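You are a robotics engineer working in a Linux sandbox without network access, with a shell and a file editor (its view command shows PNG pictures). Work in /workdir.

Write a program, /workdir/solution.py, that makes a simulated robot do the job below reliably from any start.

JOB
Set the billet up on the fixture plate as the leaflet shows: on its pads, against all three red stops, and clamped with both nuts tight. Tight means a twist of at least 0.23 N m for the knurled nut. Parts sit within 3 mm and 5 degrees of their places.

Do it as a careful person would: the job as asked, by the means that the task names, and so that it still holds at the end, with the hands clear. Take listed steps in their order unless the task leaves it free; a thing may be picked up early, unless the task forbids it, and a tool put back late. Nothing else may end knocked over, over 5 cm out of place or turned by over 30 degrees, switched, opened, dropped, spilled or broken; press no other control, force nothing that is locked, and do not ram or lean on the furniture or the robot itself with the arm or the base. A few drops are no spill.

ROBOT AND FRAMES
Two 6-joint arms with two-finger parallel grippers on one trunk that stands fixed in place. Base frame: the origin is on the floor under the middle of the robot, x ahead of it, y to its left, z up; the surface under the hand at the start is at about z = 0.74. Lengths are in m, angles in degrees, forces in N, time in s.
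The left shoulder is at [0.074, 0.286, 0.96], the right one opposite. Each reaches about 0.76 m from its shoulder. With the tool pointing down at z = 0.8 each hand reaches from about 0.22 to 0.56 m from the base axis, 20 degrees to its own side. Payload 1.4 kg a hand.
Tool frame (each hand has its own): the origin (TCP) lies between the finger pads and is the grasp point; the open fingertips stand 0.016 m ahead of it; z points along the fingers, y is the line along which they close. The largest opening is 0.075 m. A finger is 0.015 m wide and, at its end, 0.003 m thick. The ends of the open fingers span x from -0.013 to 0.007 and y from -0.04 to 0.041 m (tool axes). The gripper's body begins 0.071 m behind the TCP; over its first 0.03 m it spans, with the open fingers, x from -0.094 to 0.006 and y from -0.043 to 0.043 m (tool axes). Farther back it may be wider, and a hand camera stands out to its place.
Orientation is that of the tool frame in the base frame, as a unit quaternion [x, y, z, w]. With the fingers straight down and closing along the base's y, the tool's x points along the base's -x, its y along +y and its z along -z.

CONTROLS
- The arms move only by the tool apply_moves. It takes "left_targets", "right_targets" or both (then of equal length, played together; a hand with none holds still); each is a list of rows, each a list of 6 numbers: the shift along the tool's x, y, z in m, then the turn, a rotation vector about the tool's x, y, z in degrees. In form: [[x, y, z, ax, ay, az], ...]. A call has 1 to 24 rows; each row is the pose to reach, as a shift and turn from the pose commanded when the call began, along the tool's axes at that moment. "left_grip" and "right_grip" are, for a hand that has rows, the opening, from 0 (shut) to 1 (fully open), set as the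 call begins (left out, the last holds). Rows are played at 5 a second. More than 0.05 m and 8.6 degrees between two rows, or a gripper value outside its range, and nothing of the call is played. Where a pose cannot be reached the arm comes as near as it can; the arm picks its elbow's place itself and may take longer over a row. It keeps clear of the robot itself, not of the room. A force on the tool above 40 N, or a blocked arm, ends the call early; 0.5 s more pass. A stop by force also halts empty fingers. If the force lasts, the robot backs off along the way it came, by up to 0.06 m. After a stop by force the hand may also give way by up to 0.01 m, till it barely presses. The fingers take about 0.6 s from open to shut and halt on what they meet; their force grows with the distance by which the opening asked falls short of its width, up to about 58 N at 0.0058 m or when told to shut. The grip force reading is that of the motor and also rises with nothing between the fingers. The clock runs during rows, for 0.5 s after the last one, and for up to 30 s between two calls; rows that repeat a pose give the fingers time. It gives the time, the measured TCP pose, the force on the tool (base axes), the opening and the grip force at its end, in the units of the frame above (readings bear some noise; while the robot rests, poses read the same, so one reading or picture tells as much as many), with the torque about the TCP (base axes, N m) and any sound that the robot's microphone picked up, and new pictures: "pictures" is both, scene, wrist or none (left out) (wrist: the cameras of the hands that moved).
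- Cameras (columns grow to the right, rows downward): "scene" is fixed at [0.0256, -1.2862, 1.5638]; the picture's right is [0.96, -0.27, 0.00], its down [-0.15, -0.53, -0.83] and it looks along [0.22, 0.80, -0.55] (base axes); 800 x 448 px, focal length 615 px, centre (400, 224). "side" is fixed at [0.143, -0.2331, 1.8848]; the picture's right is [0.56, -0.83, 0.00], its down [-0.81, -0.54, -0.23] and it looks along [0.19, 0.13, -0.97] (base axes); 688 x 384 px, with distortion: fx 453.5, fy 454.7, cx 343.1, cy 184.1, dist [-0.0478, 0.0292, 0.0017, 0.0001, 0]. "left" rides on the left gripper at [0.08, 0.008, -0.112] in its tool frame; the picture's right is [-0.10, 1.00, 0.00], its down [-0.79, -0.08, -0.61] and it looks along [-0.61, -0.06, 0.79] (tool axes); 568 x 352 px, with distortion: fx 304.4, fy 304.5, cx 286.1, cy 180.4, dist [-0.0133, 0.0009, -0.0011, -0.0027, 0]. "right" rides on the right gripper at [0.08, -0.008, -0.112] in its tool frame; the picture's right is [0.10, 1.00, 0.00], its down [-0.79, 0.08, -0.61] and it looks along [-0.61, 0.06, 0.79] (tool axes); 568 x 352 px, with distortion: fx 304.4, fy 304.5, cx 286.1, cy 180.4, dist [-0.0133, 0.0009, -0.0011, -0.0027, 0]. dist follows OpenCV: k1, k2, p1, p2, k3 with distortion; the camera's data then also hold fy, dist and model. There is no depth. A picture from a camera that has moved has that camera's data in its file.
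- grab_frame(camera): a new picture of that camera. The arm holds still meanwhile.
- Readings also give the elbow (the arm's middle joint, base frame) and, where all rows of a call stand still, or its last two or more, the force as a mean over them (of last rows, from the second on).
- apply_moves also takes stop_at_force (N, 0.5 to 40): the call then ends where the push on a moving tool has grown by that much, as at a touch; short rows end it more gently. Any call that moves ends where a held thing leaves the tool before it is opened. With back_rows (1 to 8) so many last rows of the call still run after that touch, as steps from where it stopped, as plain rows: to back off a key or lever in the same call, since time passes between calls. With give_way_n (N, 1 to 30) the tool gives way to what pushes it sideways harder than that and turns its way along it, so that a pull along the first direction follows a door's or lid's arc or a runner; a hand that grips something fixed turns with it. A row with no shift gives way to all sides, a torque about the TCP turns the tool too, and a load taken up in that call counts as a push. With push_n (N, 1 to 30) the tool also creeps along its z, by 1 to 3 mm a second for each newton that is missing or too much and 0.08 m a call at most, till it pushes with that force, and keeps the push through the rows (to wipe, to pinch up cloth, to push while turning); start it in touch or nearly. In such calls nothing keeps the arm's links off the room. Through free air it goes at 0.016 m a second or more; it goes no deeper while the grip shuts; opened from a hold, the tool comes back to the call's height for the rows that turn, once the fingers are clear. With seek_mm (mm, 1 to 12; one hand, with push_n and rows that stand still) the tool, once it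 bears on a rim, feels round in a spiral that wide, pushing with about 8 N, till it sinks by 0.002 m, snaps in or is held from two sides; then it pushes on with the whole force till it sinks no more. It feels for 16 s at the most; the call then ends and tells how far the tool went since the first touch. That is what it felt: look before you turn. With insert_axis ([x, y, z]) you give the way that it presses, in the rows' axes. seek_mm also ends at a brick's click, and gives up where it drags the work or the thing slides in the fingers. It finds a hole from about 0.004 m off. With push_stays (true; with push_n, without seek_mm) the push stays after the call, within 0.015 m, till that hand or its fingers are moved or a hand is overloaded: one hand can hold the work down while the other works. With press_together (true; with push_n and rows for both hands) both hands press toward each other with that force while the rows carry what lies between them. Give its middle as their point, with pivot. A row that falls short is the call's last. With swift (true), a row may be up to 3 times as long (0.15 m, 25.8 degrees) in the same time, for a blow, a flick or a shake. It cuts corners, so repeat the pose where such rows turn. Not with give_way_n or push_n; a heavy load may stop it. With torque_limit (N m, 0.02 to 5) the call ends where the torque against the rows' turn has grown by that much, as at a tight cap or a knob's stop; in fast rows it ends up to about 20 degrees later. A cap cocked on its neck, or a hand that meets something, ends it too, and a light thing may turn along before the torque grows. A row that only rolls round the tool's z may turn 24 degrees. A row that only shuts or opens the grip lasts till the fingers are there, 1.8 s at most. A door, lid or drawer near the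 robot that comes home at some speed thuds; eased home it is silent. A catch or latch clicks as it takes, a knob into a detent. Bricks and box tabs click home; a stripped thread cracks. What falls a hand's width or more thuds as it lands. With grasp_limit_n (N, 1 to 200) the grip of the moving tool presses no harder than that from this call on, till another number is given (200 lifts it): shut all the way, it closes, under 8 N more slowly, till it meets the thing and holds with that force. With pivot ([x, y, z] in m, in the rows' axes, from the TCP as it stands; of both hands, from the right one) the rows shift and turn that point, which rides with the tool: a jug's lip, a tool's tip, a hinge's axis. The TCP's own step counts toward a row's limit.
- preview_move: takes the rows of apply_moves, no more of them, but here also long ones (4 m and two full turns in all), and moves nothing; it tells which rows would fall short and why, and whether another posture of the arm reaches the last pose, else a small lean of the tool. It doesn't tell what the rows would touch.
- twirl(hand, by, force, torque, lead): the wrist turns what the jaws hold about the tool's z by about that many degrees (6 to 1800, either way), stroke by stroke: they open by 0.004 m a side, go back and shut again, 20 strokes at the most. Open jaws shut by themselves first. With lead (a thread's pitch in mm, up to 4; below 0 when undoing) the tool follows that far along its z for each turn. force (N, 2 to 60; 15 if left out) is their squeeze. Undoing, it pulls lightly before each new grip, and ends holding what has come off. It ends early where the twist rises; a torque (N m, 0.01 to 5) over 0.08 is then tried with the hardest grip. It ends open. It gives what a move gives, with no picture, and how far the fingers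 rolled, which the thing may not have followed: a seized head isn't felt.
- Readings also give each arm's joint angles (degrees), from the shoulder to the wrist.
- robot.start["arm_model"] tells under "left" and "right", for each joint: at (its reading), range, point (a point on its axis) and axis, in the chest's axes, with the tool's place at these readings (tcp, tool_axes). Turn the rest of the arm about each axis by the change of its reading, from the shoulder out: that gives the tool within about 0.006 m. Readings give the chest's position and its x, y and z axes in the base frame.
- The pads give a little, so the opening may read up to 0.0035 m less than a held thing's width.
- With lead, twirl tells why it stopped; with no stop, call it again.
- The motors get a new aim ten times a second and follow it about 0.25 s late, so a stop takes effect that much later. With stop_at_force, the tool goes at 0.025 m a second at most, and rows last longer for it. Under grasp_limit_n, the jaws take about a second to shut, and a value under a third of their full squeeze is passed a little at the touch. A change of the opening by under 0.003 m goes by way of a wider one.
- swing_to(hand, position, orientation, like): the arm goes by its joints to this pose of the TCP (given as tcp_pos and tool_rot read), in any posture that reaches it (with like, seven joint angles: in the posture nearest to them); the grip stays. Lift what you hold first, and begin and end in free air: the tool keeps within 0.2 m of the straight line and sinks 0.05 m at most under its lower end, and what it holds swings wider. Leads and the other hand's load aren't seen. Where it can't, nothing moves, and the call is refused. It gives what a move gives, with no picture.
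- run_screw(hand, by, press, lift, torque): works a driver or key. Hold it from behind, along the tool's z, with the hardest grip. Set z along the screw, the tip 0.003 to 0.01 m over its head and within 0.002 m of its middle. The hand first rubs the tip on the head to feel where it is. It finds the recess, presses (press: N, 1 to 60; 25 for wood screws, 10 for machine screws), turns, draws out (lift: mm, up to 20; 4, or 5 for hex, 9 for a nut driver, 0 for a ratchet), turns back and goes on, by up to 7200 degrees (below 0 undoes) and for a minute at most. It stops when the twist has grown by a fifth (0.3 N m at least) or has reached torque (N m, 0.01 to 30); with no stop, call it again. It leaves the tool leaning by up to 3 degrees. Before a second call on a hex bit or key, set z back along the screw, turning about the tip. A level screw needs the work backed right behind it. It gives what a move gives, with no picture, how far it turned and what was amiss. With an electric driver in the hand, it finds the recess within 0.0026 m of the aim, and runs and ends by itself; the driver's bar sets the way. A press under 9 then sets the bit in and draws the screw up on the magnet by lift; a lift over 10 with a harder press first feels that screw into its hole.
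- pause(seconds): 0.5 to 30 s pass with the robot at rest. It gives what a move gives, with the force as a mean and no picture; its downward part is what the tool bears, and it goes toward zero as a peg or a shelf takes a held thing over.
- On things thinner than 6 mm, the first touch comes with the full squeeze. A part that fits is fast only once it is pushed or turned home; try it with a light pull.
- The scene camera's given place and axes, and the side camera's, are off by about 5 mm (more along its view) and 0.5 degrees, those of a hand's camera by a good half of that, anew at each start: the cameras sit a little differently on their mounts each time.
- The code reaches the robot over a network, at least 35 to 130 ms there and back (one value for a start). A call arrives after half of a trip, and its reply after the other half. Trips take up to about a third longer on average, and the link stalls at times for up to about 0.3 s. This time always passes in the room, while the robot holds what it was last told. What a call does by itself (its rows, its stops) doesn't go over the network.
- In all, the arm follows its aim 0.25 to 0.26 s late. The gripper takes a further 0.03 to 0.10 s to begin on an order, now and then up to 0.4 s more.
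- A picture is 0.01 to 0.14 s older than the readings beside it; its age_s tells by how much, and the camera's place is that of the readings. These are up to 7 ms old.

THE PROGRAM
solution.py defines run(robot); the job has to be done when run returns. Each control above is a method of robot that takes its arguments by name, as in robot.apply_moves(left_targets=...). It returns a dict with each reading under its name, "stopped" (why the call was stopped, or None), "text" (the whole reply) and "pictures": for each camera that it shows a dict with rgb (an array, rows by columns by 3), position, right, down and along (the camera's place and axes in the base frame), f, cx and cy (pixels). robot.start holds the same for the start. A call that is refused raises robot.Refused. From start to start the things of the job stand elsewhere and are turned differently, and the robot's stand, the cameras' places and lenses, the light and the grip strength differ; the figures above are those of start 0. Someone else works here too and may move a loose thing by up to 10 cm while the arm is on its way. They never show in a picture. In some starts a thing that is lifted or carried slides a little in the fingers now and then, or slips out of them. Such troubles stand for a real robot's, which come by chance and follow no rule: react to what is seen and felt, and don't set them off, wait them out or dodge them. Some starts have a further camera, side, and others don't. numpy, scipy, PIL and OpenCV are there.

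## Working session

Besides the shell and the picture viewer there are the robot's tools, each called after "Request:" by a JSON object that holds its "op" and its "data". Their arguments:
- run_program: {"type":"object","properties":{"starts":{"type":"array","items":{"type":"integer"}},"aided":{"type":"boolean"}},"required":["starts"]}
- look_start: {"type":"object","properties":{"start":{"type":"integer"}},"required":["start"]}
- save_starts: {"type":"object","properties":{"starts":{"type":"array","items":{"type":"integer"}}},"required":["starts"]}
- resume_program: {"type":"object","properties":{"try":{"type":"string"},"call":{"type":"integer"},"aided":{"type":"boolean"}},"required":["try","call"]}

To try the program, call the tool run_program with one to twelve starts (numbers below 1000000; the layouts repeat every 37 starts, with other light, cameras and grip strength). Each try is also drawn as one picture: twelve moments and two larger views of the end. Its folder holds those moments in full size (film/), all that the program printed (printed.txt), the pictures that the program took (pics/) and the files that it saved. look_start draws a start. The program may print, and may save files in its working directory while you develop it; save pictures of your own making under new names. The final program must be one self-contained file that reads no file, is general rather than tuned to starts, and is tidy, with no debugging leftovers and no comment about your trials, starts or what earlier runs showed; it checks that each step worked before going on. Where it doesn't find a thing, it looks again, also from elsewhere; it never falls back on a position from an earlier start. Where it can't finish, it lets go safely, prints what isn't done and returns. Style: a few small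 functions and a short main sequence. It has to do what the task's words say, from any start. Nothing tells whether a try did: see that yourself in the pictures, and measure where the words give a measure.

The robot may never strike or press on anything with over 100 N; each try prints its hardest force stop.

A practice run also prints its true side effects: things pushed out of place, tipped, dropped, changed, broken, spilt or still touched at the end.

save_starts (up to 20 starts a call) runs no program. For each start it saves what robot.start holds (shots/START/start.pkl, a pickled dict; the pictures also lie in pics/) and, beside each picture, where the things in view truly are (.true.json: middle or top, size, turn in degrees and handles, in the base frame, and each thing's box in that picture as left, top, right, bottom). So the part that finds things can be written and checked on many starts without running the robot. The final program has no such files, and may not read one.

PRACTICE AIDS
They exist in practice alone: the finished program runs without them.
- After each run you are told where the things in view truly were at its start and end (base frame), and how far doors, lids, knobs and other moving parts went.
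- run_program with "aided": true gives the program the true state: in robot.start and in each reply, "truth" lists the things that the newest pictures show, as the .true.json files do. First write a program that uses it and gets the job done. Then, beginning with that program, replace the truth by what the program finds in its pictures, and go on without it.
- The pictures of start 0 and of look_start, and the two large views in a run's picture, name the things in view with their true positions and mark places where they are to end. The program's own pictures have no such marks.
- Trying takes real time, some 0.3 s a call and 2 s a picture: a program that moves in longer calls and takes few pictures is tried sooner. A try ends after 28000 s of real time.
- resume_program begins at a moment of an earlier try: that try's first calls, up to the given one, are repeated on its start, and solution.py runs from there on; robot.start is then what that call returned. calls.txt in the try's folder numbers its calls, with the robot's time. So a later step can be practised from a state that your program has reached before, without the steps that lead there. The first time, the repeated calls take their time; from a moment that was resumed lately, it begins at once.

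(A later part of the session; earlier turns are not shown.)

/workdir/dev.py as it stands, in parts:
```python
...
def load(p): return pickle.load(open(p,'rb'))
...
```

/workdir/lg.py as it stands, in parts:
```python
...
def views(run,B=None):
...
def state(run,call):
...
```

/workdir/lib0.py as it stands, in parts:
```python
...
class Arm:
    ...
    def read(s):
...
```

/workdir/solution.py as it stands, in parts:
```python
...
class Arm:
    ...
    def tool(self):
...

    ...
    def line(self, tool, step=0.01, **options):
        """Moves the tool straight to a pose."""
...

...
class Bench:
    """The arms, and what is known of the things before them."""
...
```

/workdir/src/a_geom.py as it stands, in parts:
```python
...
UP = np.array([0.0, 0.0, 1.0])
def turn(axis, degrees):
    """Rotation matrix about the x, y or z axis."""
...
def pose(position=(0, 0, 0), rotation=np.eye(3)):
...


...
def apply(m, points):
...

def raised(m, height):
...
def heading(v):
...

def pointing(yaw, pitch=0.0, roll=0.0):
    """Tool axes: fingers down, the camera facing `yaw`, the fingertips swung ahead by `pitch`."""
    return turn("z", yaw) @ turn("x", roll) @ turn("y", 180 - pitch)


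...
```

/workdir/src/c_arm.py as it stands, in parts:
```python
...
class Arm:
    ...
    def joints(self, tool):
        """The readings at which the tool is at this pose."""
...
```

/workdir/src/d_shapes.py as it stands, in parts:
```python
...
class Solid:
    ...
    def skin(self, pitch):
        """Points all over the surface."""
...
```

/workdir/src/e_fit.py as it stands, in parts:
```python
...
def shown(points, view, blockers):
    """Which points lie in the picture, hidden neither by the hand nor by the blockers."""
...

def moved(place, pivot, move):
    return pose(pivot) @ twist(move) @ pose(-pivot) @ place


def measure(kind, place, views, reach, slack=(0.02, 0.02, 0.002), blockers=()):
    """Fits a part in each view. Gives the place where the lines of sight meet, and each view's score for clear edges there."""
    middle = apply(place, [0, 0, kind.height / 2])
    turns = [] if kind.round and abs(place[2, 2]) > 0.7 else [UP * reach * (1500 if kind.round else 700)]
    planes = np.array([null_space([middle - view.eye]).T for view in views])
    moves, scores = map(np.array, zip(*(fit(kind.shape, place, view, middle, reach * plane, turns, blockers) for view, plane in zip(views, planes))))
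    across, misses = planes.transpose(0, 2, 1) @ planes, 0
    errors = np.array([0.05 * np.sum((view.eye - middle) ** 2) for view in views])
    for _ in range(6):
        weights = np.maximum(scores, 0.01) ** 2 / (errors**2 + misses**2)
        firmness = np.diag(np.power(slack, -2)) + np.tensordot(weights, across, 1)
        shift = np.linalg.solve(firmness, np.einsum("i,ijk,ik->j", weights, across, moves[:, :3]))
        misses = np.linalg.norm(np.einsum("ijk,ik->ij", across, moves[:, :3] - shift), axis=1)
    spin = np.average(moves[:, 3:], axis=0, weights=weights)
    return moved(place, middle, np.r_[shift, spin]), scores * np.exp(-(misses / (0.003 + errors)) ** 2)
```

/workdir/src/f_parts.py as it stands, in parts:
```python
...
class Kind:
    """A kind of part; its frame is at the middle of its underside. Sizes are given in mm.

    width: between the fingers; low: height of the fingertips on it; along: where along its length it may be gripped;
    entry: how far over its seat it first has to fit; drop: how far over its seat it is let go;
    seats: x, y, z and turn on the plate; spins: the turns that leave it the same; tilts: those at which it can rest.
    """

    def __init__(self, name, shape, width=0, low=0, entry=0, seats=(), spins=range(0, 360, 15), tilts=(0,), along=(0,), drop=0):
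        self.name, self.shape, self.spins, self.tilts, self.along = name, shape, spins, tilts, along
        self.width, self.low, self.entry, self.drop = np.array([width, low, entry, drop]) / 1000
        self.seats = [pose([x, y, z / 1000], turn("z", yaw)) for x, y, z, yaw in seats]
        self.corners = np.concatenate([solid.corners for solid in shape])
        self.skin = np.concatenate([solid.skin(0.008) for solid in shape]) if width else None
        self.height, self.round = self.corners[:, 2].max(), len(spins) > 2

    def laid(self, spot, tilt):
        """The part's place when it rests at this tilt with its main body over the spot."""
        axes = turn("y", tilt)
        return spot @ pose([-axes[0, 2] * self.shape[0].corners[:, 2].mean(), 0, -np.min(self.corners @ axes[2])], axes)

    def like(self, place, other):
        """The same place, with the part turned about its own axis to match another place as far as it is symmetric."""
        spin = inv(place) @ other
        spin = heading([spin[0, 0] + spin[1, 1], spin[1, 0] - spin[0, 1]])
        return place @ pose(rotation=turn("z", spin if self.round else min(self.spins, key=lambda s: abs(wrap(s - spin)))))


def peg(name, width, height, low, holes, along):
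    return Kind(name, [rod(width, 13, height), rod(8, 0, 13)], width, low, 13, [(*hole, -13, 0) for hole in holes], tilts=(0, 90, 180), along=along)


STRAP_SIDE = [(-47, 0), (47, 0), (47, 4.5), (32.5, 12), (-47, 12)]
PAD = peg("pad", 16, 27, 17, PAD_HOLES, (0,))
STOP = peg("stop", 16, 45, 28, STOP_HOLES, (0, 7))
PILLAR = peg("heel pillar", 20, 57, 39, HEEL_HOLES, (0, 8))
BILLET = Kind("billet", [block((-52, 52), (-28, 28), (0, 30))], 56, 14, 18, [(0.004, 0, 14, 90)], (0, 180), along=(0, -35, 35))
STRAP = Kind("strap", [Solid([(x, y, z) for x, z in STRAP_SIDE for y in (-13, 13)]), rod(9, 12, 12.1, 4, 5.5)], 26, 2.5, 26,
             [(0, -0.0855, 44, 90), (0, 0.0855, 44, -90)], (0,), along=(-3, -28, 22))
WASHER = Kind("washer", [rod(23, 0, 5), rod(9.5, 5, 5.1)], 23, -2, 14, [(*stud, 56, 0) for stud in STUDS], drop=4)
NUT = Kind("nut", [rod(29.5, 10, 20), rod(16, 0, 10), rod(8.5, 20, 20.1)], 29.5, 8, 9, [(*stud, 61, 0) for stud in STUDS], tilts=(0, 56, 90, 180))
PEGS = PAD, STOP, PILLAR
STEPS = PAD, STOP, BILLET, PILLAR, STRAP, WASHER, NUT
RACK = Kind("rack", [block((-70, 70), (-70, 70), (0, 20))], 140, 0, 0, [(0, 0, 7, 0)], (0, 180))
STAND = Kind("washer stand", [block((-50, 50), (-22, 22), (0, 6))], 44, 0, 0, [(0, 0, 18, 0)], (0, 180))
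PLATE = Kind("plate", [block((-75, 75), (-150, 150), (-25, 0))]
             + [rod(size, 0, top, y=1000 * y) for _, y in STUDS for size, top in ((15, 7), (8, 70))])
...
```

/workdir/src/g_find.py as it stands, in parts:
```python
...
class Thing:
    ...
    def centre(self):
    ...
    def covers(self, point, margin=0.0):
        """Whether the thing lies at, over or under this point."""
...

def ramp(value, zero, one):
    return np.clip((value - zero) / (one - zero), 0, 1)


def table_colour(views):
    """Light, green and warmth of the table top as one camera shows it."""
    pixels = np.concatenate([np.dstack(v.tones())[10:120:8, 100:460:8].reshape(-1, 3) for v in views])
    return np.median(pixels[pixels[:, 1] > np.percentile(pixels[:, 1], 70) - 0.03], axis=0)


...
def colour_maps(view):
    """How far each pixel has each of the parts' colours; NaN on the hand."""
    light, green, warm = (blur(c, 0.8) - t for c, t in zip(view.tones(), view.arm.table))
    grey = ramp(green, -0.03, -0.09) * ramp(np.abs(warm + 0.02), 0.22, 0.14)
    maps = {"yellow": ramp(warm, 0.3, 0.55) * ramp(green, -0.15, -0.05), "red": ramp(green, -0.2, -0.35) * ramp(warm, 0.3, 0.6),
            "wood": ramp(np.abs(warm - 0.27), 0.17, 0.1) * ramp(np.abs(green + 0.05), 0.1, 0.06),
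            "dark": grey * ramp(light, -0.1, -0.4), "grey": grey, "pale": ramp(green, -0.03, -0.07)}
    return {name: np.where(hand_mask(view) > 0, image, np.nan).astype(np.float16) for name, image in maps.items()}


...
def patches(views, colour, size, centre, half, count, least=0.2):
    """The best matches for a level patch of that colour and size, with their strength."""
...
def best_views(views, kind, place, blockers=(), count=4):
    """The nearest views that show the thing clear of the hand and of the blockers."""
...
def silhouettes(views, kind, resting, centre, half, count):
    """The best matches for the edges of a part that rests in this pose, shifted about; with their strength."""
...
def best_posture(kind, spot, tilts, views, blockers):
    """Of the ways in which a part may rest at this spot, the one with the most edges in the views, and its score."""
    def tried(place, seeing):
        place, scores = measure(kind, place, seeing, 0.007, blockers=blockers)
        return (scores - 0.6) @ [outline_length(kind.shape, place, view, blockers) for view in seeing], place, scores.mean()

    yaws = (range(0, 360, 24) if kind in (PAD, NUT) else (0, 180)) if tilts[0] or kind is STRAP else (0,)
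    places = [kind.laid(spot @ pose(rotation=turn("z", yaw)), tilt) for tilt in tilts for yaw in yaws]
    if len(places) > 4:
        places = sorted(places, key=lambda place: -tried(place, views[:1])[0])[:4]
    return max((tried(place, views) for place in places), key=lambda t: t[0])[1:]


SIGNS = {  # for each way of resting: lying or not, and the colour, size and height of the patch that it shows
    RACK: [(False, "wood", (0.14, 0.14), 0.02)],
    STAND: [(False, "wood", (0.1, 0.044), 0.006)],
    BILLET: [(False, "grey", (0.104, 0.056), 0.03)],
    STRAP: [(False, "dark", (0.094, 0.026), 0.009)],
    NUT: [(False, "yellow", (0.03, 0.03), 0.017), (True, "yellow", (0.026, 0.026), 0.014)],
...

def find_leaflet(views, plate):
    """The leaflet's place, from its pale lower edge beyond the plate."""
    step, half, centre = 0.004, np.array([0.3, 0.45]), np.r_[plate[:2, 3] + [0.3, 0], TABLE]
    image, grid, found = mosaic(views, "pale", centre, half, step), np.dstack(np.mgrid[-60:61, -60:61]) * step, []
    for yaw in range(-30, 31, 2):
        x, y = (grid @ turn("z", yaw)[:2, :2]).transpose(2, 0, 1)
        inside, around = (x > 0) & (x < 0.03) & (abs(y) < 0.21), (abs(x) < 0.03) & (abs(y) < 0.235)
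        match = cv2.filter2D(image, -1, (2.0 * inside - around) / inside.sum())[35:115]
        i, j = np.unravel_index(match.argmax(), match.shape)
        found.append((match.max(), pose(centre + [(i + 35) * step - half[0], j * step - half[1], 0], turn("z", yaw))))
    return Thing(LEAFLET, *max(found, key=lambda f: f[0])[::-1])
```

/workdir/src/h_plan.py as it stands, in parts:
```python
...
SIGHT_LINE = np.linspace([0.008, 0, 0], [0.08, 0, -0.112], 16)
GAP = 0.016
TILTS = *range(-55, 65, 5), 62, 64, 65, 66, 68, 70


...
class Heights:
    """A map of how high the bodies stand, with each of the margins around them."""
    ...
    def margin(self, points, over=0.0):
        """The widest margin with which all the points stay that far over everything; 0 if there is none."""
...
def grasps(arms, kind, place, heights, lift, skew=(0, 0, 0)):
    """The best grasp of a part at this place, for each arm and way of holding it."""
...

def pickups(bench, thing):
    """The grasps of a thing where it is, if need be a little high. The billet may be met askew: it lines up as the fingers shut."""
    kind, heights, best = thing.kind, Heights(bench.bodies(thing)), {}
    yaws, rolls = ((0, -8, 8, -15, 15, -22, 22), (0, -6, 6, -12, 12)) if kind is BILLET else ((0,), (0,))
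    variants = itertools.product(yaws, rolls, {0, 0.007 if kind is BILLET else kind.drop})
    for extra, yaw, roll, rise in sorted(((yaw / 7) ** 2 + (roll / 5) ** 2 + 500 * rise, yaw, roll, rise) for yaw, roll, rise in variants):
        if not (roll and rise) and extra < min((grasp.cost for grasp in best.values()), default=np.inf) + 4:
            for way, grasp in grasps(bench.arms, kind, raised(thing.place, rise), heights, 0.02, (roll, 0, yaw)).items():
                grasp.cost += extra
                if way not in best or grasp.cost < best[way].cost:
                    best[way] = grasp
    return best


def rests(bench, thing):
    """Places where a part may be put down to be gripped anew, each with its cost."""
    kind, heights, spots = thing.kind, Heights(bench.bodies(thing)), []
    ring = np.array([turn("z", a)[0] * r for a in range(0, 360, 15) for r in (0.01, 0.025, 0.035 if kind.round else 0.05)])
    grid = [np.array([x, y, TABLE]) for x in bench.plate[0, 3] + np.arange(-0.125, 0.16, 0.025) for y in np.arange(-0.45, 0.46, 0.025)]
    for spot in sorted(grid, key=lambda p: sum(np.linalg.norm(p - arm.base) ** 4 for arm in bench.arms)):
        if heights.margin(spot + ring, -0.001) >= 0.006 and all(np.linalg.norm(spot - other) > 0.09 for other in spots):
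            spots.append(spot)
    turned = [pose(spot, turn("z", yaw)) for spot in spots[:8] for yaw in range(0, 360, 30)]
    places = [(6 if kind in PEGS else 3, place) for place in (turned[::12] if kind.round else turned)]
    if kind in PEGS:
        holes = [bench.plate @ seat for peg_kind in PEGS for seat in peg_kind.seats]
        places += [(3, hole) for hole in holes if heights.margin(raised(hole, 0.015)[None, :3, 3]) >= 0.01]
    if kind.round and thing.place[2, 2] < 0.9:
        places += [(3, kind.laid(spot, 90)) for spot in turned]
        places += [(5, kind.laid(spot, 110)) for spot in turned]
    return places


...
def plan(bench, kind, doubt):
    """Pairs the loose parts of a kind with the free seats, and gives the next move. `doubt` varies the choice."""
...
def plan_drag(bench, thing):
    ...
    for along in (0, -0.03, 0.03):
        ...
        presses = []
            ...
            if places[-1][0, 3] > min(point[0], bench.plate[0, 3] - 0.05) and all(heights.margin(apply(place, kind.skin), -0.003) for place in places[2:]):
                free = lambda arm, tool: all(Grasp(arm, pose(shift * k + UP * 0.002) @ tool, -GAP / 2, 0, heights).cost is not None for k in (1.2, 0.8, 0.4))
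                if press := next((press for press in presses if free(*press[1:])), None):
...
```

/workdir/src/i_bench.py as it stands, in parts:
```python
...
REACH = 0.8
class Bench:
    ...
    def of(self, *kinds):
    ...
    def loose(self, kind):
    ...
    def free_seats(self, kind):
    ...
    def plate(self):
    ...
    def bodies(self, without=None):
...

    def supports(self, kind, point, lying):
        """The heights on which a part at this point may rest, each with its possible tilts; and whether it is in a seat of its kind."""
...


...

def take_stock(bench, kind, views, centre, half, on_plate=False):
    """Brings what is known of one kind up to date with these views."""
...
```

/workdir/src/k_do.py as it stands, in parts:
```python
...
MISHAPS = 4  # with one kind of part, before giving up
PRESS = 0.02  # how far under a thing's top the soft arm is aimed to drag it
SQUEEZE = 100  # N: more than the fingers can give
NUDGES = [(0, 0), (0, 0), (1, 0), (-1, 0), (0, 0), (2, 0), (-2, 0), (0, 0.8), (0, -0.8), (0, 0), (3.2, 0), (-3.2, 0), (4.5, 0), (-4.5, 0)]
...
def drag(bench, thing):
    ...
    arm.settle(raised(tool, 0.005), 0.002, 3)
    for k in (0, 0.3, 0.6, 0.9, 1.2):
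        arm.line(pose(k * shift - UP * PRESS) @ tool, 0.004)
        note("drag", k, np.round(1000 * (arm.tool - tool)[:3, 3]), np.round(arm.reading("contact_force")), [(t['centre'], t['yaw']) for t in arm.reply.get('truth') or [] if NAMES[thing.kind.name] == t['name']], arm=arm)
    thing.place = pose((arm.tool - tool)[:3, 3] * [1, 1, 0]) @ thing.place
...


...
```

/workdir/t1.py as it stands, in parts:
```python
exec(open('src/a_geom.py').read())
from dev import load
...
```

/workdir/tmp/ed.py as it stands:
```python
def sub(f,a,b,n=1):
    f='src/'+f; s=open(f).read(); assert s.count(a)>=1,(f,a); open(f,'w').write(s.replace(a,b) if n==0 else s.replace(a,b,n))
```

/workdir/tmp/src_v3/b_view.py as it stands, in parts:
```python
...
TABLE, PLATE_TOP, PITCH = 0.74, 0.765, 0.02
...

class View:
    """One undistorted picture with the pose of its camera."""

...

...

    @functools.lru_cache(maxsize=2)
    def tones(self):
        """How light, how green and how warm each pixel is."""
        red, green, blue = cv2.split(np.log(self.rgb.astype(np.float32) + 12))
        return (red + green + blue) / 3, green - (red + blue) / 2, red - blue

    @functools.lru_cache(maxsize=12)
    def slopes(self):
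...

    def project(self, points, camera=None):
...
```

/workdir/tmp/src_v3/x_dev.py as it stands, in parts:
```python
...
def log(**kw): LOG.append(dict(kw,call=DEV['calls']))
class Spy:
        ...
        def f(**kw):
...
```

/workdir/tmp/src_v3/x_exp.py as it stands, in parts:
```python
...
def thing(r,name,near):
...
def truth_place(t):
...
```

```bash
cd /workdir && python - <<'E'
exec(open('tmp/ed.py').read())
sub('e_fit.py','''def moved(place''','''def tint(kind, place, view, blockers):
    """For a yellow or red part, how far its body has such a colour in the view (or shines); else 1."""
    points = apply(place, kind.core)
    points = points[shown(points, view, [(solid, place) for solid in kind.shape[1:]] + list(blockers))]
    if len(points) < 15:
        return 1.0
    light, _, warm = tones(cv2.remap(view.rgb, view.project(points).astype(np.float32)[None], None, cv2.INTER_LINEAR))
    return ramp(np.mean((warm > view.arm.table[2] + 0.25) | (light > 5.45)), 0.45, 0.9)


def moved(place''')
sub('e_fit.py','''    across, misses = planes''','''    if kind.warm:
        scores = scores * [tint(kind, moved(place, middle, move), view, blockers) for move, view in zip(moves, views)]
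    across, misses = planes''')
sub('g_find.py','''def ramp(value, zero, one):
    return np.clip((value - zero) / (one - zero), 0, 1)


''','')
sub('a_geom.py','''def pointing(''','''def ramp(value, zero, one):
    return np.clip((value - zero) / (one - zero), 0, 1)


def pointing(''')
sub('b_view.py','''    @functools.lru_cache(maxsize=2)
    def tones(self):
        """How light, how green and how warm each pixel is."""
        red, green, blue = cv2.split(np.log(self.rgb.astype(np.float32) + 12))
        return (red + green + blue) / 3, green - (red + blue) / 2, red - blue

''','')
sub('b_view.py','''class View:''','''def tones(rgb):
    """How light, how green and how warm each pixel is."""
    red, green, blue = cv2.split(np.log(rgb.astype(np.float32) + 12))
    return (red + green + blue) / 3, green - (red + blue) / 2, red - blue


class View:''')
sub('b_view.py','view.tones()','tones(view.rgb)',0)
sub('g_find.py','view.tones()','tones(view.rgb)',0)
sub('g_find.py','v.tones()','tones(v.rgb)',0)
sub('f_parts.py','''    seats: x, y, z and turn on the plate; spins: the turns that leave it the same; tilts: those at which it can rest.''','''    seats: x, y, z and turn on the plate; spins: the turns that leave it the same; warm: whether it is yellow or red.''')
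sub('f_parts.py','''tilts=(0,), along=(0,), drop=0):
        self.name, self.shape, self.spins, self.tilts, self.along = name, shape, spins, tilts, along''','''along=(0,), drop=0, warm=False):
        self.name, self.shape, self.spins, self.along, self.warm = name, shape, spins, along, warm''')
sub('f_parts.py','''        self.height, self.round''','''        self.core = 0.7 * shape[0].skin(0.005) + 0.3 * shape[0].corners.mean(axis=0) if warm else None
        self.height, self.round''')
sub('f_parts.py','''def peg(name, width, height, low, holes, along):''','''def peg(name, width, height, low, holes, **more):''')
sub('f_parts.py''',''', tilts=(0, 90, 180), along=along)''',''', **more)''')
sub('f_parts.py','PAD_HOLES, (0,))','PAD_HOLES, warm=True)')
sub('f_parts.py','STOP_HOLES, (0, 7))','STOP_HOLES, along=(0, 7), warm=True)')
sub('f_parts.py','HEEL_HOLES, (0, 8))','HEEL_HOLES, along=(0, 8))')
sub('f_parts.py',', tilts=(0, 56, 90, 180))',', warm=True)')
s=open('src/g_find.py').read()
a=s.index('SIGNS = {'); b=s.index('def find_leaflet')
s=s[:a]+'''SIGNS = {  # for each way of resting: the part's tilts, and the colour, size and height of the patch that it shows
    RACK: [((0,), "wood", (0.14, 0.14), 0.02)],
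    STAND: [((0,), "wood", (0.1, 0.044), 0.006)],
    BILLET: [((0,), "grey", (0.104, 0.056), 0.03)],
    STRAP: [((0,), "dark", (0.094, 0.026), 0.009)],
    NUT: [((0,), "yellow", (0.03, 0.03), 0.017), ((180,), "yellow", (0.03, 0.03), 0.009), ((56, 90), "yellow", (0.026, 0.026), 0.014)],
    STOP: [((0, 180), "red", (0.016, 0.016), 0.036), ((90,), "red", (0.032, 0.016), 0.008)],
    PAD: [((0,), "yellow", (0.016, 0.016), 0.022), ((180,), "yellow", (0.016, 0.016), 0.009), ((90,), "yellow", (0.016, 0.016), 0.008)],
    WASHER: [((0,), "grey", (0.024, 0.024), 0.005)],
    PILLAR: [((0, 180), "grey", (0.02, 0.02), 0.057), ((90,), "grey", (0.044, 0.016), 0.016)],
}


'''+s[b:]
open('src/g_find.py','w').write(s)
sub('g_find.py','if tilts[0] or kind is STRAP','if tilts[0] % 180 or kind is STRAP')
s=open('src/i_bench.py').read()
a=s.index('    def supports'); b=s.index('def take_stock')
s=s[:a]+'''    def supports(self, kind, point, tilts):
        """The heights on which a part at this point may rest, each with the tilts possible there; and whether that is its seat."""
        seats = [(seat, 0.012 if kind in (STRAP, BILLET) else 0.005, True) for seat in self.free_seats(kind) if kind in STEPS]
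        seats += [(self.plate @ seat, 0.005, False) for other in PEGS if kind in PEGS for seat in other.seats]
        for seat, reach, own in seats:
            if 0 in tilts and np.linalg.norm(seat[:2, 3] - point[:2]) < reach:
                return [(seat[2, 3], [0])], own
        under = [thing for thing in self.of(PLATE, RACK, STAND, BILLET) if thing.covers(point, -0.002) and kind in STEPS and thing.kind is not kind]
        top = max([PLATE_TOP if thing.kind is PLATE else thing.place[2, 3] + thing.kind.height for thing in under], default=TABLE)
        for holder in self.of(RACK if kind in PEGS else STAND if kind is WASHER else None):
            if 0 in tilts and holder.covers(point, 0.014):
                return [((holder.place @ holder.kind.seats[0])[2, 3], [0]), (top, tilts)], False
        return [(top, tilts)], False


def hints(bench, kind, views, centre, half, count, on_plate):
    """Spots where a part of this kind may be: strength, pose, possible tilts, and the level that it was sought on.

    Colour gives most. Grey parts are also sought by their edges where they have the leaflet or the plate behind them.
    """
    for (tilts, colour, size, height), level in itertools.product(SIGNS[kind], TABLE + np.arange(6 if on_plate else 2) * 0.02):
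        yield from ((*hint, tilts, level) for hint in patches(views, colour, size, np.r_[centre[:2], level + height], half, count))
    if kind is PILLAR:
        yield from ((*hint, (0, 180), TABLE) for hint in silhouettes(views, kind, raised(pose(), TABLE), centre, half, count))
    if on_plate and kind in (PILLAR, WASHER):
        low, high = np.maximum(centre[:2] - half, bench.plate[:2, 3] - (0.08, 0.15)), np.minimum(centre[:2] + half, bench.plate[:2, 3] + (0.08, 0.15))
        ways = [(PLATE_TOP, yaw, 90) for yaw in range(0, 360, 15)] if kind is PILLAR else [(PLATE_TOP + rise, 0, 0) for rise in (0, 0.044)]
        for level, yaw, tilt in ways:
            resting = kind.laid(pose(UP * level, turn("z", yaw)), tilt)
            yield from ((*hint, (tilt,), level) for hint in silhouettes(views, kind, resting, (low + high) / 2, (high - low) / 2, 1 if tilt else count))
    if on_plate:
        yield from ((0.8, seat, (0,), seat[2, 3]) for seat in bench.free_seats(kind))


def candidates(bench, kind, views, centre, half, count, on_plate=False):
    """What looks like this kind in the views around `centre` and is no other known thing; the best first."""
    found = []
    others = [thing for thing in bench.things if (thing.kind is not kind or thing.seated)
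              and not (thing.kind in (RACK, STAND) and kind.round) and not (on_plate and thing.kind in (PLATE, BILLET))]
    for strength, hint, tilts, level in hints(bench, kind, views, centre, half, count, on_plate):
        point = hint[:3, 3]
        supports, own = bench.supports(kind, point, tilts)
        taken = not (own and on_plate) and any(thing.covers(point, 0.003) for thing in others)
        if taken or kind in STEPS and min(np.linalg.norm((point - arm.base)[:2]) for arm in bench.arms) > REACH:
            continue
        for z, tilts in supports:
            spot, blockers = pose([*point[:2], z], hint[:3, :3]), bench.blockers(point, kind) * kind.round
            if abs(z - level) < 0.012 and (seeing := best_views(views, kind, kind.laid(spot, tilts[0]), blockers)):
                place, score = best_posture(kind, spot, tilts, seeing, blockers)
                misled = sum(other is kind and np.linalg.norm(where[:2] - point[:2]) < 0.012 for other, where in bench.misses)
                found.append(Thing(kind, place, strength * score * 0.6**misled))
    return sorted(found, key=lambda thing: -thing.score)


'''+s[b:]
open('src/i_bench.py','w').write(s)
E
grep -n "tones()" src/[a-w]*.py *.py | head; python - < tmp/es.py; python - < tmp/m5.py; python - <<'E'
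exec(open('lg.py').read())
run='030_start11'
for c0,cs in ((123,(133,135,139)),(170,(191,194,199)),(170,(202,206,210)),(170,(377,380)),(170,(385,389))):
    B=state(run,c0); V,_=views(run,B)
    B.things=[t for t in B.things if t.kind is not PAD or t.seated]
    F=candidates(B,PAD,[V[c] for c in cs],np.array([.33,.15,.76]),(.18,.2),10,True)
    print(cs,[(round(f.score,2),np.round(f.centre*1000).astype(int).tolist(),round(f.place[2,2])) for f in F[:5]])
E
```

```text
solution.py:164:    warm = np.nan_to_num(view.flat(view.tones()[2], pose(centre), half, step))
solution.py:181:    cold = -view.flat(view.tones()[2], plate, half, step, camera)
solution.py:647:    pixels = np.concatenate([np.dstack(v.tones())[10:120:8, 100:460:8].reshape(-1, 3) for v in views])
solution.py:654:    light, green, warm = (blur(c, 0.8) - t for c, t in zip(view.tones(), view.arm.table))
026_start2 stop 3 0.6 [(0.0, [28, 28, 0]), (0.0, [40, -40, -13]), (0.0, [40, 20, -13])]
026_start2 billet 2 0.6 [(0.28, [-31, 85, 0]), (0.26, [-48, -57, 0]), (0.2, [6, 1, 14])]
026_start2 heel pillar 2 5.9 [(0.7, [42, 69, 10]), (0.49, [37, 127, 10]), (0.28, [45, 124, 10])]
026_start2 strap 2 0.5 [(0.4, [-63, 93, 0]), (0.24, [-14, 82, 44]), (0.11, [-1, 87, 44])]
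026_start2 washer 2 0.5 [(0.68, [57, 138, 0]), (0.56, [-61, 139, 0]), (0.4, [58, 139, 0])]
026_start2 nut 3 0.2 [(0.08, [3, 78, 61])]
026_start33 stop 2 0.4 [(0.0, [-8, 34, 0]), (0.0, [24, 24, 0]), (0.0, [26, -50, 0])]
026_start33 billet 3 0.6 [(0.33, [2, 104, 0]), (0.3, [-42, -63, 0]), (0.11, [9, 0, 14])]
026_start33 heel pillar 2 5.8 [(0.72, [-10, 149, -15]), (0.45, [3, 118, -13]), (0.4, [-18, 4, 10])]
026_start33 strap 2 0.7 [(0.1, [23, -62, 0]), (0.02, [1, -87, 44])]
026_start33 washer 2 0.5 [(0.63, [57, 138, 0]), (0.5, [-1, -75, 56]), (0.39, [58, 138, 0])]
026_start33 nut 2 0.7 [(0.0, [0, -80, 61]), (0.0, [0, 80, 61])]
026_start27 stop 2 0.4 [(0.01, [0, 60, -13]), (0.0, [-2, 58, -13]), (0.0, [32, -28, 0])]
026_start27 billet 3 0.5 [(0.27, [0, 1, 14]), (0.22, [-24, -29, 0]), (0.12, [-3, 100, 0])]
026_start27 heel pillar 2 6.8 [(0.36, [-17, 62, 10]), (0.28, [24, 129, 10]), (0.26, [52, 152, 10])]
026_start27 strap 3 0.8 [(0.27, [5, 86, 44]), (0.13, [-10, 96, 0])]
026_start27 washer 3 0.6 [(0.59, [58, -138, 0]), (0.46, [58, 137, 0]), (0.4, [-59, -137, 0])]
026_start27 nut 3 0.2 [(0.0, [0, 80, 61])]
== 100 [ 0.72 -0.05] -12 0.87
rack *U1.68 U0.02 | wash *U1.12 | bill *U1.15 | stra *U1.51 *U1.42 U0.25 | nut *U1.69 *U1.55 padL0.28 padL0.19 | stop *U1.54 *L1.51 *U1.08 L0.40 L0.10 | pad *U1.58 *U1.54 *U1.38 | wash *U1.27 *U1.23 U0.18 | heel *U0.96 *U0.84 stoU0.29 U0.09 | 28 s
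== 101 [ 0.77 -0.15] 6 0.85
rack *U1.65 U0.02 | wash *U0.92 | bill *U1.22 | stra *U1.54 *U1.31 U0.23 | nut *U1.87 *U1.50 padI0.46 padU0.29 | stop *U1.38 *U1.30 *U1.09 L0.42 L0.24 | pad *U1.62 *U1.55 *U1.35 | wash *U1.04 *U0.94 | heel *U0.96 *U0.80 U0.10 U0.09 | 28 s
== 111 [ 0.64 -0.18] -2 0.75
rack *U1.70 | wash *U1.15 | bill *U1.04 U0.15 | stra *U1.66 *U1.64 U0.26 | nut *U1.71 *U1.70 padU0.21 padI0.21 | stop *U1.74 *U1.16 *U1.14 L0.54 L0.25 | pad *U1.38 *U1.31 *L1.00 | wash *U1.40 *U1.35 | heel *U1.95 *U0.95 U0.42 U0.26 | 28 s
== 120 [0.72 0.01] 0 0.89
rack *U1.65 | wash *U1.11 | bill *U1.20 | stra *U1.60 *U1.51 | nut *U1.82 *U1.75 padL0.31 padL0.10 | stop *U1.32 *U1.25 *U1.11 L0.18 | pad *U1.30 *U1.29 *I1.03 padL0.81 | wash *U1.15 *U1.11 | heel *U1.47 *U0.78 U0.17 U0.14 | 30 s
== 125 [ 0.61 -0.16] -10 0.88
rack *U1.52 | wash *U1.12 | bill *U1.66 | stra *U1.57 *U1.54 | nut *U1.85 *U1.66 padL0.14 padL0.13 | stop *U1.96 *U1.59 *U1.23 L0.36 L0.17 | pad *U1.62 *U1.51 *U0.96 | wash *U1.28 *U1.19 U0.47 | heel *U2.09 *U1.36 L0.32 L0.28 | 35 s
== 128 [ 0.71 -0.12] -6 0.84
rack *U1.45 U0.02 | wash *U1.00 | bill *U1.30 | stra *U1.54 *U1.48 | nut *U1.66 *U1.57 padI0.41 padU0.36 | stop *U1.43 *U1.40 *U1.34 L0.21 L0.08 | pad *U1.59 *U1.57 *U1.23 | wash *U1.14 *U1.03 heeU0.17 | heel *U1.00 *L0.83 stoU0.43 U0.26 | 27 s
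== 134 [ 0.83 -0.1 ] -6 0.88
rack *U1.73 | wash *U1.13 | bill *U1.21 | stra *U1.67 *U1.50 U0.21 U0.10 | nut *U1.78 *U1.72 padL0.24 padL0.21 | stop *U1.38 *U1.37 *U1.19 L0.21 L0.01 | pad *U1.60 *U1.59 *U1.48 | wash *U1.21 *U1.21 U0.09 | heel *U1.29 *U0.81 U0.40 U0.35 | 28 s
== 146 [ 0.69 -0.05] 20 0.82
rack *U1.54 | wash *U1.12 | bill *U1.58 | stra *U1.31 *U1.25 | nut *U1.84 *U1.68 padL0.17 padL0.16 | stop *U1.83 *U1.25 *U1.15 stoL0.35 stoL0.12 | pad *U1.78 *U1.26 *U1.19 I0.02 | wash *U1.54 *U1.53 U0.32 heeU0.16 | heel *U1.10 *L0.94 U0.32 U0.21 | 31 s
(133, 135, 139) [(1.54, [347, 311, 754], 1), (0.79, [439, 34, 778], -1), (0.7, [416, 47, 779], 1), (0.68, [448, 28, 773], 0), (0.62, [358, 319, 748], 0)]
(191, 194, 199) [(1.11, [281, 150, 754], -1), (0.9, [275, 149, 748], 0), (0.29, [284, 140, 754], 1), (0.23, [293, 150, 754], 1), (0.21, [393, 35, 765], 1)]
(202, 206, 210) [(0.7, [389, 42, 765], 1), (0.67, [389, -25, 778], 1), (0.62, [399, -32, 778], 1), (0.61, [281, 151, 754], -1), (0.38, [288, 149, 748], 0)]
(377, 380) [(1.19, [282, 150, 754], -1), (0.79, [443, 36, 773], 0), (0.76, [419, 38, 779], 1), (0.65, [286, 155, 748], 0), (0.3, [279, 146, 753], 1)]
(385, 389) [(1.18, [281, 150, 754], -1), (0.59, [277, 146, 748], 0), (0.28, [285, 154, 753], 1), (0.21, [276, 154, 754], 1), (0.0, [414, 52, 765], 1)]
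```

```bash
cd /workdir && python - <<'E'
exec(open('tmp/ed.py').read())
s=open('src/h_plan.py').read()
a=s.index('def pickups'); b=s.index('def rests')
s=s[:a]+'''def pickups(bench, thing):
    """The grasps of a thing where it is, if need be a little high. A long one may be met askew: it lines up as the fingers shut."""
    kind, heights, best = thing.kind, Heights(bench.bodies(thing)), {}
    yaws, rolls = ((0,), (0,)) if kind.round else ((0, -8, 8, -15, 15, -22, 22), (0, -6, 6, -12, 12))
    variants = itertools.product(yaws, rolls, {0, {BILLET: 0.007, STRAP: 0.0025}.get(kind, kind.drop)})
    for extra, yaw, roll, rise in sorted(((yaw / 7) ** 2 + (roll / 5) ** 2 + 500 * rise, yaw, roll, rise) for yaw, roll, rise in variants):
        if not (roll and rise > 0.005) and extra < min((grasp.cost for grasp in best.values()), default=np.inf) + 4:
            for way, grasp in grasps(bench.arms, kind, raised(thing.place, rise), heights, 0.02, (roll, 0, yaw)).items():
                grasp.cost += extra
                if way not in best or grasp.cost < best[way].cost:
                    best[way] = grasp
    return best


'''+s[b:]
open('src/h_plan.py','w').write(s)
E
cat > tmp/d6.py <<'E'
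exec(open('lg.py').read())
B=state('030_start6',428)
for t in B.loose(STRAP): print(t.centre*1000,heading(t.place[:,0]))
t0=time.time(); P=pickups(B,B.loose(STRAP)[0]); print(time.time()-t0)
for w,g in sorted(P.items(),key=lambda x:x[1].cost)[:8]: print(w[0].side,w[1:],round(g.cost,1),g.opening,w[0].joints(g.tool))
t0=time.time(); m=plan(B,STRAP,0); print(time.time()-t0)
E
python - < tmp/d6.py; ls runs/030_start6/*.pkl | tr '\n' ' '; cat src/x_exp.py | head -30
```

```text
[ 222.81 -175.6   746.26] 100.54945592277976
10.862949132919312
right (35, 0, -28) 27.2 0.052 [  9.83   9.28 158.62   5.43 -34.75 -65.08]
plan strap right (35, 0, -28) 27.2 35.5 [[0.47, 0.0, 0.74], [0.0, 0.0, 1.0]]
17.23447585105896
runs/030_start6/log.pkl runs/030_start6/state103.pkl runs/030_start6/state126.pkl runs/030_start6/state131.pkl runs/030_start6/state154.pkl runs/030_start6/state159.pkl runs/030_start6/state186.pkl runs/030_start6/state192.pkl runs/030_start6/state219.pkl runs/030_start6/state225.pkl runs/030_start6/state248.pkl runs/030_start6/state253.pkl runs/030_start6/state279.pkl runs/030_start6/state287.pkl runs/030_start6/state316.pkl runs/030_start6/state321.pkl runs/030_start6/state344.pkl runs/030_start6/state352.pkl runs/030_start6/state387.pkl runs/030_start6/state392.pkl runs/030_start6/state419.pkl runs/030_start6/state424.pkl runs/030_start6/state443.pkl runs/030_start6/state474.pkl runs/030_start6/state505.pkl runs/030_start6/state535.pkl runs/030_start6/state565.pkl 
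import time
def hop(A,T,**kw):
    a,b=A.goal,A.joints(T); z=min(A.tool[2,3],T[2,3])
    for n in range(1,80):
        ps=[A.tool_at(a+(b-a)*k/n,A.model) for k in range(n+1)]
        ps=[raised(p,z-p[2,3]) if p[2,3]<z and A.room(raised(p,z-p[2,3]))>0 else p for p in ps]
        d=np.array([untwist(inv(p)@q) for p,q in zip(ps,ps[1:])])
        if np.linalg.norm(d[:,:3],axis=1).max()<.045 and np.linalg.norm(d[:,3:],axis=1).max()<8: break
    return A.follow([A.joints(p) for p in ps[1:]],**kw)
def park(A): hop(A,pose([.25,A.base[1]*1.4,1.0],pointing(0,10)))
def resync(A):
    A.note(A.robot.swing_to(hand=A.side,position=A.read[:3,3].tolist(),orientation=Rotation.from_matrix(A.read[:3,:3]).as_quat().tolist(),like=A.reading('joint angles')) if 0 else (lambda T:(setattr(A,'aim',T),A.robot.swing_to(hand=A.side,position=T[:3,3].tolist(),orientation=Rotation.from_matrix(T[:3,:3]).as_quat().tolist(),like=list(A.reading('joint angles'))))[1])(A.read))
    A.bias=np.zeros(6)
def devcal(robot,arms,n=10):
    c=plate_hint(robot); rng=np.random.default_rng(2)
    for A in arms: park(A)
    for A in arms:
        views=[]
        while len(A.sightings)<n:
            az=heading(np.r_[c,0]-A.base)
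            R=pointing(az+rng.uniform(-100,100),rng.uniform(-35,45),rng.uniform(-15,15))
            cam=R@[-0.08,0,0.112]; look=R@[-0.35,0,0.93]
            camz=rng.uniform(.95,1.10)
            aim=np.r_[c+rng.uniform(-1,1,2)*[.02,.04],.76]
            p=aim-look*(camz-.76)/-look[2]+cam
            T=pose(p,R)
            if A.room(T)<3 or p[2]<.9 or p[0]<.24 or p[0]>c[0]+.17 or apply(T,[.08,0,-.112])[0]<.18 or look[2]>-.55 or apply(T,[-.094,0,-.071])[2]<.89 or apply(T,[-.094,0,-.071])[0]>c[0]+.25: continue
            hop(A,T); v=A.look(); views.append(v)
            s,P=guess_plate(v)
```

```bash
cd /workdir && python - <<'E'
exec(open('tmp/ed.py').read())
sub('k_do.py','''PRESS = 0.02  # how far under a thing's top the soft arm is aimed to drag it
''','')
sub('k_do.py','''    for k in (0, 0.3, 0.6, 0.9, 1.2):
        arm.line(pose(k * shift - UP * PRESS) @ tool, 0.004)
''','''    press = 0.007 + 0.035 * np.sum((tool[:2, 3] - arm.base[:2]) ** 2)  # the farther out, the softer the arm
    for k in (0, 0.5, 1, 1 + TRAIL / np.linalg.norm(shift)):
        arm.line(pose(k * shift - UP * press) @ tool, 0.004)
''')
sub('h_plan.py','''for k in (1.2, 0.8, 0.4))''','''for k in (1 + TRAIL / length, 0.8, 0.4))''')
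sub('h_plan.py','''GAP = 0.016
''','''GAP = 0.016
TRAIL = 0.018  # how far the soft arm trails its aim as it drags a thing
''')
E
python mk.py tmp/r1.py; cp solution.py tmp/sol_031.py
cat > tmp/feas.py <<'E'
import sys,time,pickle,glob,json
for f in sorted(glob.glob('src/[a-w]_*.py'))+['src/x_dev.py','src/x_exp.py']: exec(open(f).read())
from dev import load
def note(*a,**k): pass
def layout(st):
    T={}
    for f in glob.glob(f'shots/{st}/pics/*.true.json'):
        for t in json.load(open(f))['things']: T[t['name'],tuple(t['centre'])]=t
    class Rb: start=load(f'shots/{st}/start.pkl')
    B=Bench(Rb); p=load('tmp/plates.pkl')[st]; p=[round((p[0]-.02)/.05)*.05+.02,round(p[1]/.05)*.05]
    B.things+=[Thing(PLATE,pose([*p,PLATE_TOP]))]+[Thing(*truth_place(t)) for t in T.values() if t['name']!='leaflet']
    return B
rng=np.random.default_rng(1); out=open('tmp/feas.txt','w')
for st in range(37):
    B=layout(st); row=[]
    for kind in STEPS:
        for t in B.loose(kind):
            c0=min([g.cost for g in pickups(B,t).values()],default=99); p0=t.place; cs=[]
            H=Heights(B.bodies(t))
            for _ in range(40):
                if len(cs)>=(2 if kind is not WASHER else 0): break
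                p=pose(turn('z',rng.uniform(0,360))[:,0]*rng.uniform(.05,.1)+UP*(TABLE-apply(p0,kind.corners)[:,2].min()))@p0
                P=apply(p,kind.skin); P[:,2]=TABLE
                if H.margin(P,-.001)<.01 or P[:,0].min()<B.plate[0,3]-.15: continue
                t.place=p; cs.append((round(min([g.cost for g in pickups(B,t).values()],default=99)),np.round(t.centre[:2],2).tolist(),round(heading(p[:,0]))))
            t.place=p0
            if c0>6: row.append(f'\n    ORIG {kind.name} {c0:.0f} {np.round(t.centre[:2],2)}')
            row+=[f'\n    moved {kind.name} {c}' for c in cs if c[0]>12]
        for t,s in zip(B.loose(kind),B.free_seats(kind)): t.place,t.seated=s,True
    print(st,B.plate[:2,3],len(B.things),*row,file=out,flush=True)
E
(nice -n 19 python - < tmp/feas.py > tmp/feas.err 2>&1 &); sleep 45; cat tmp/feas.err tmp/feas.txt
```

```text
0 [ 0.37 -0.15] 18
```

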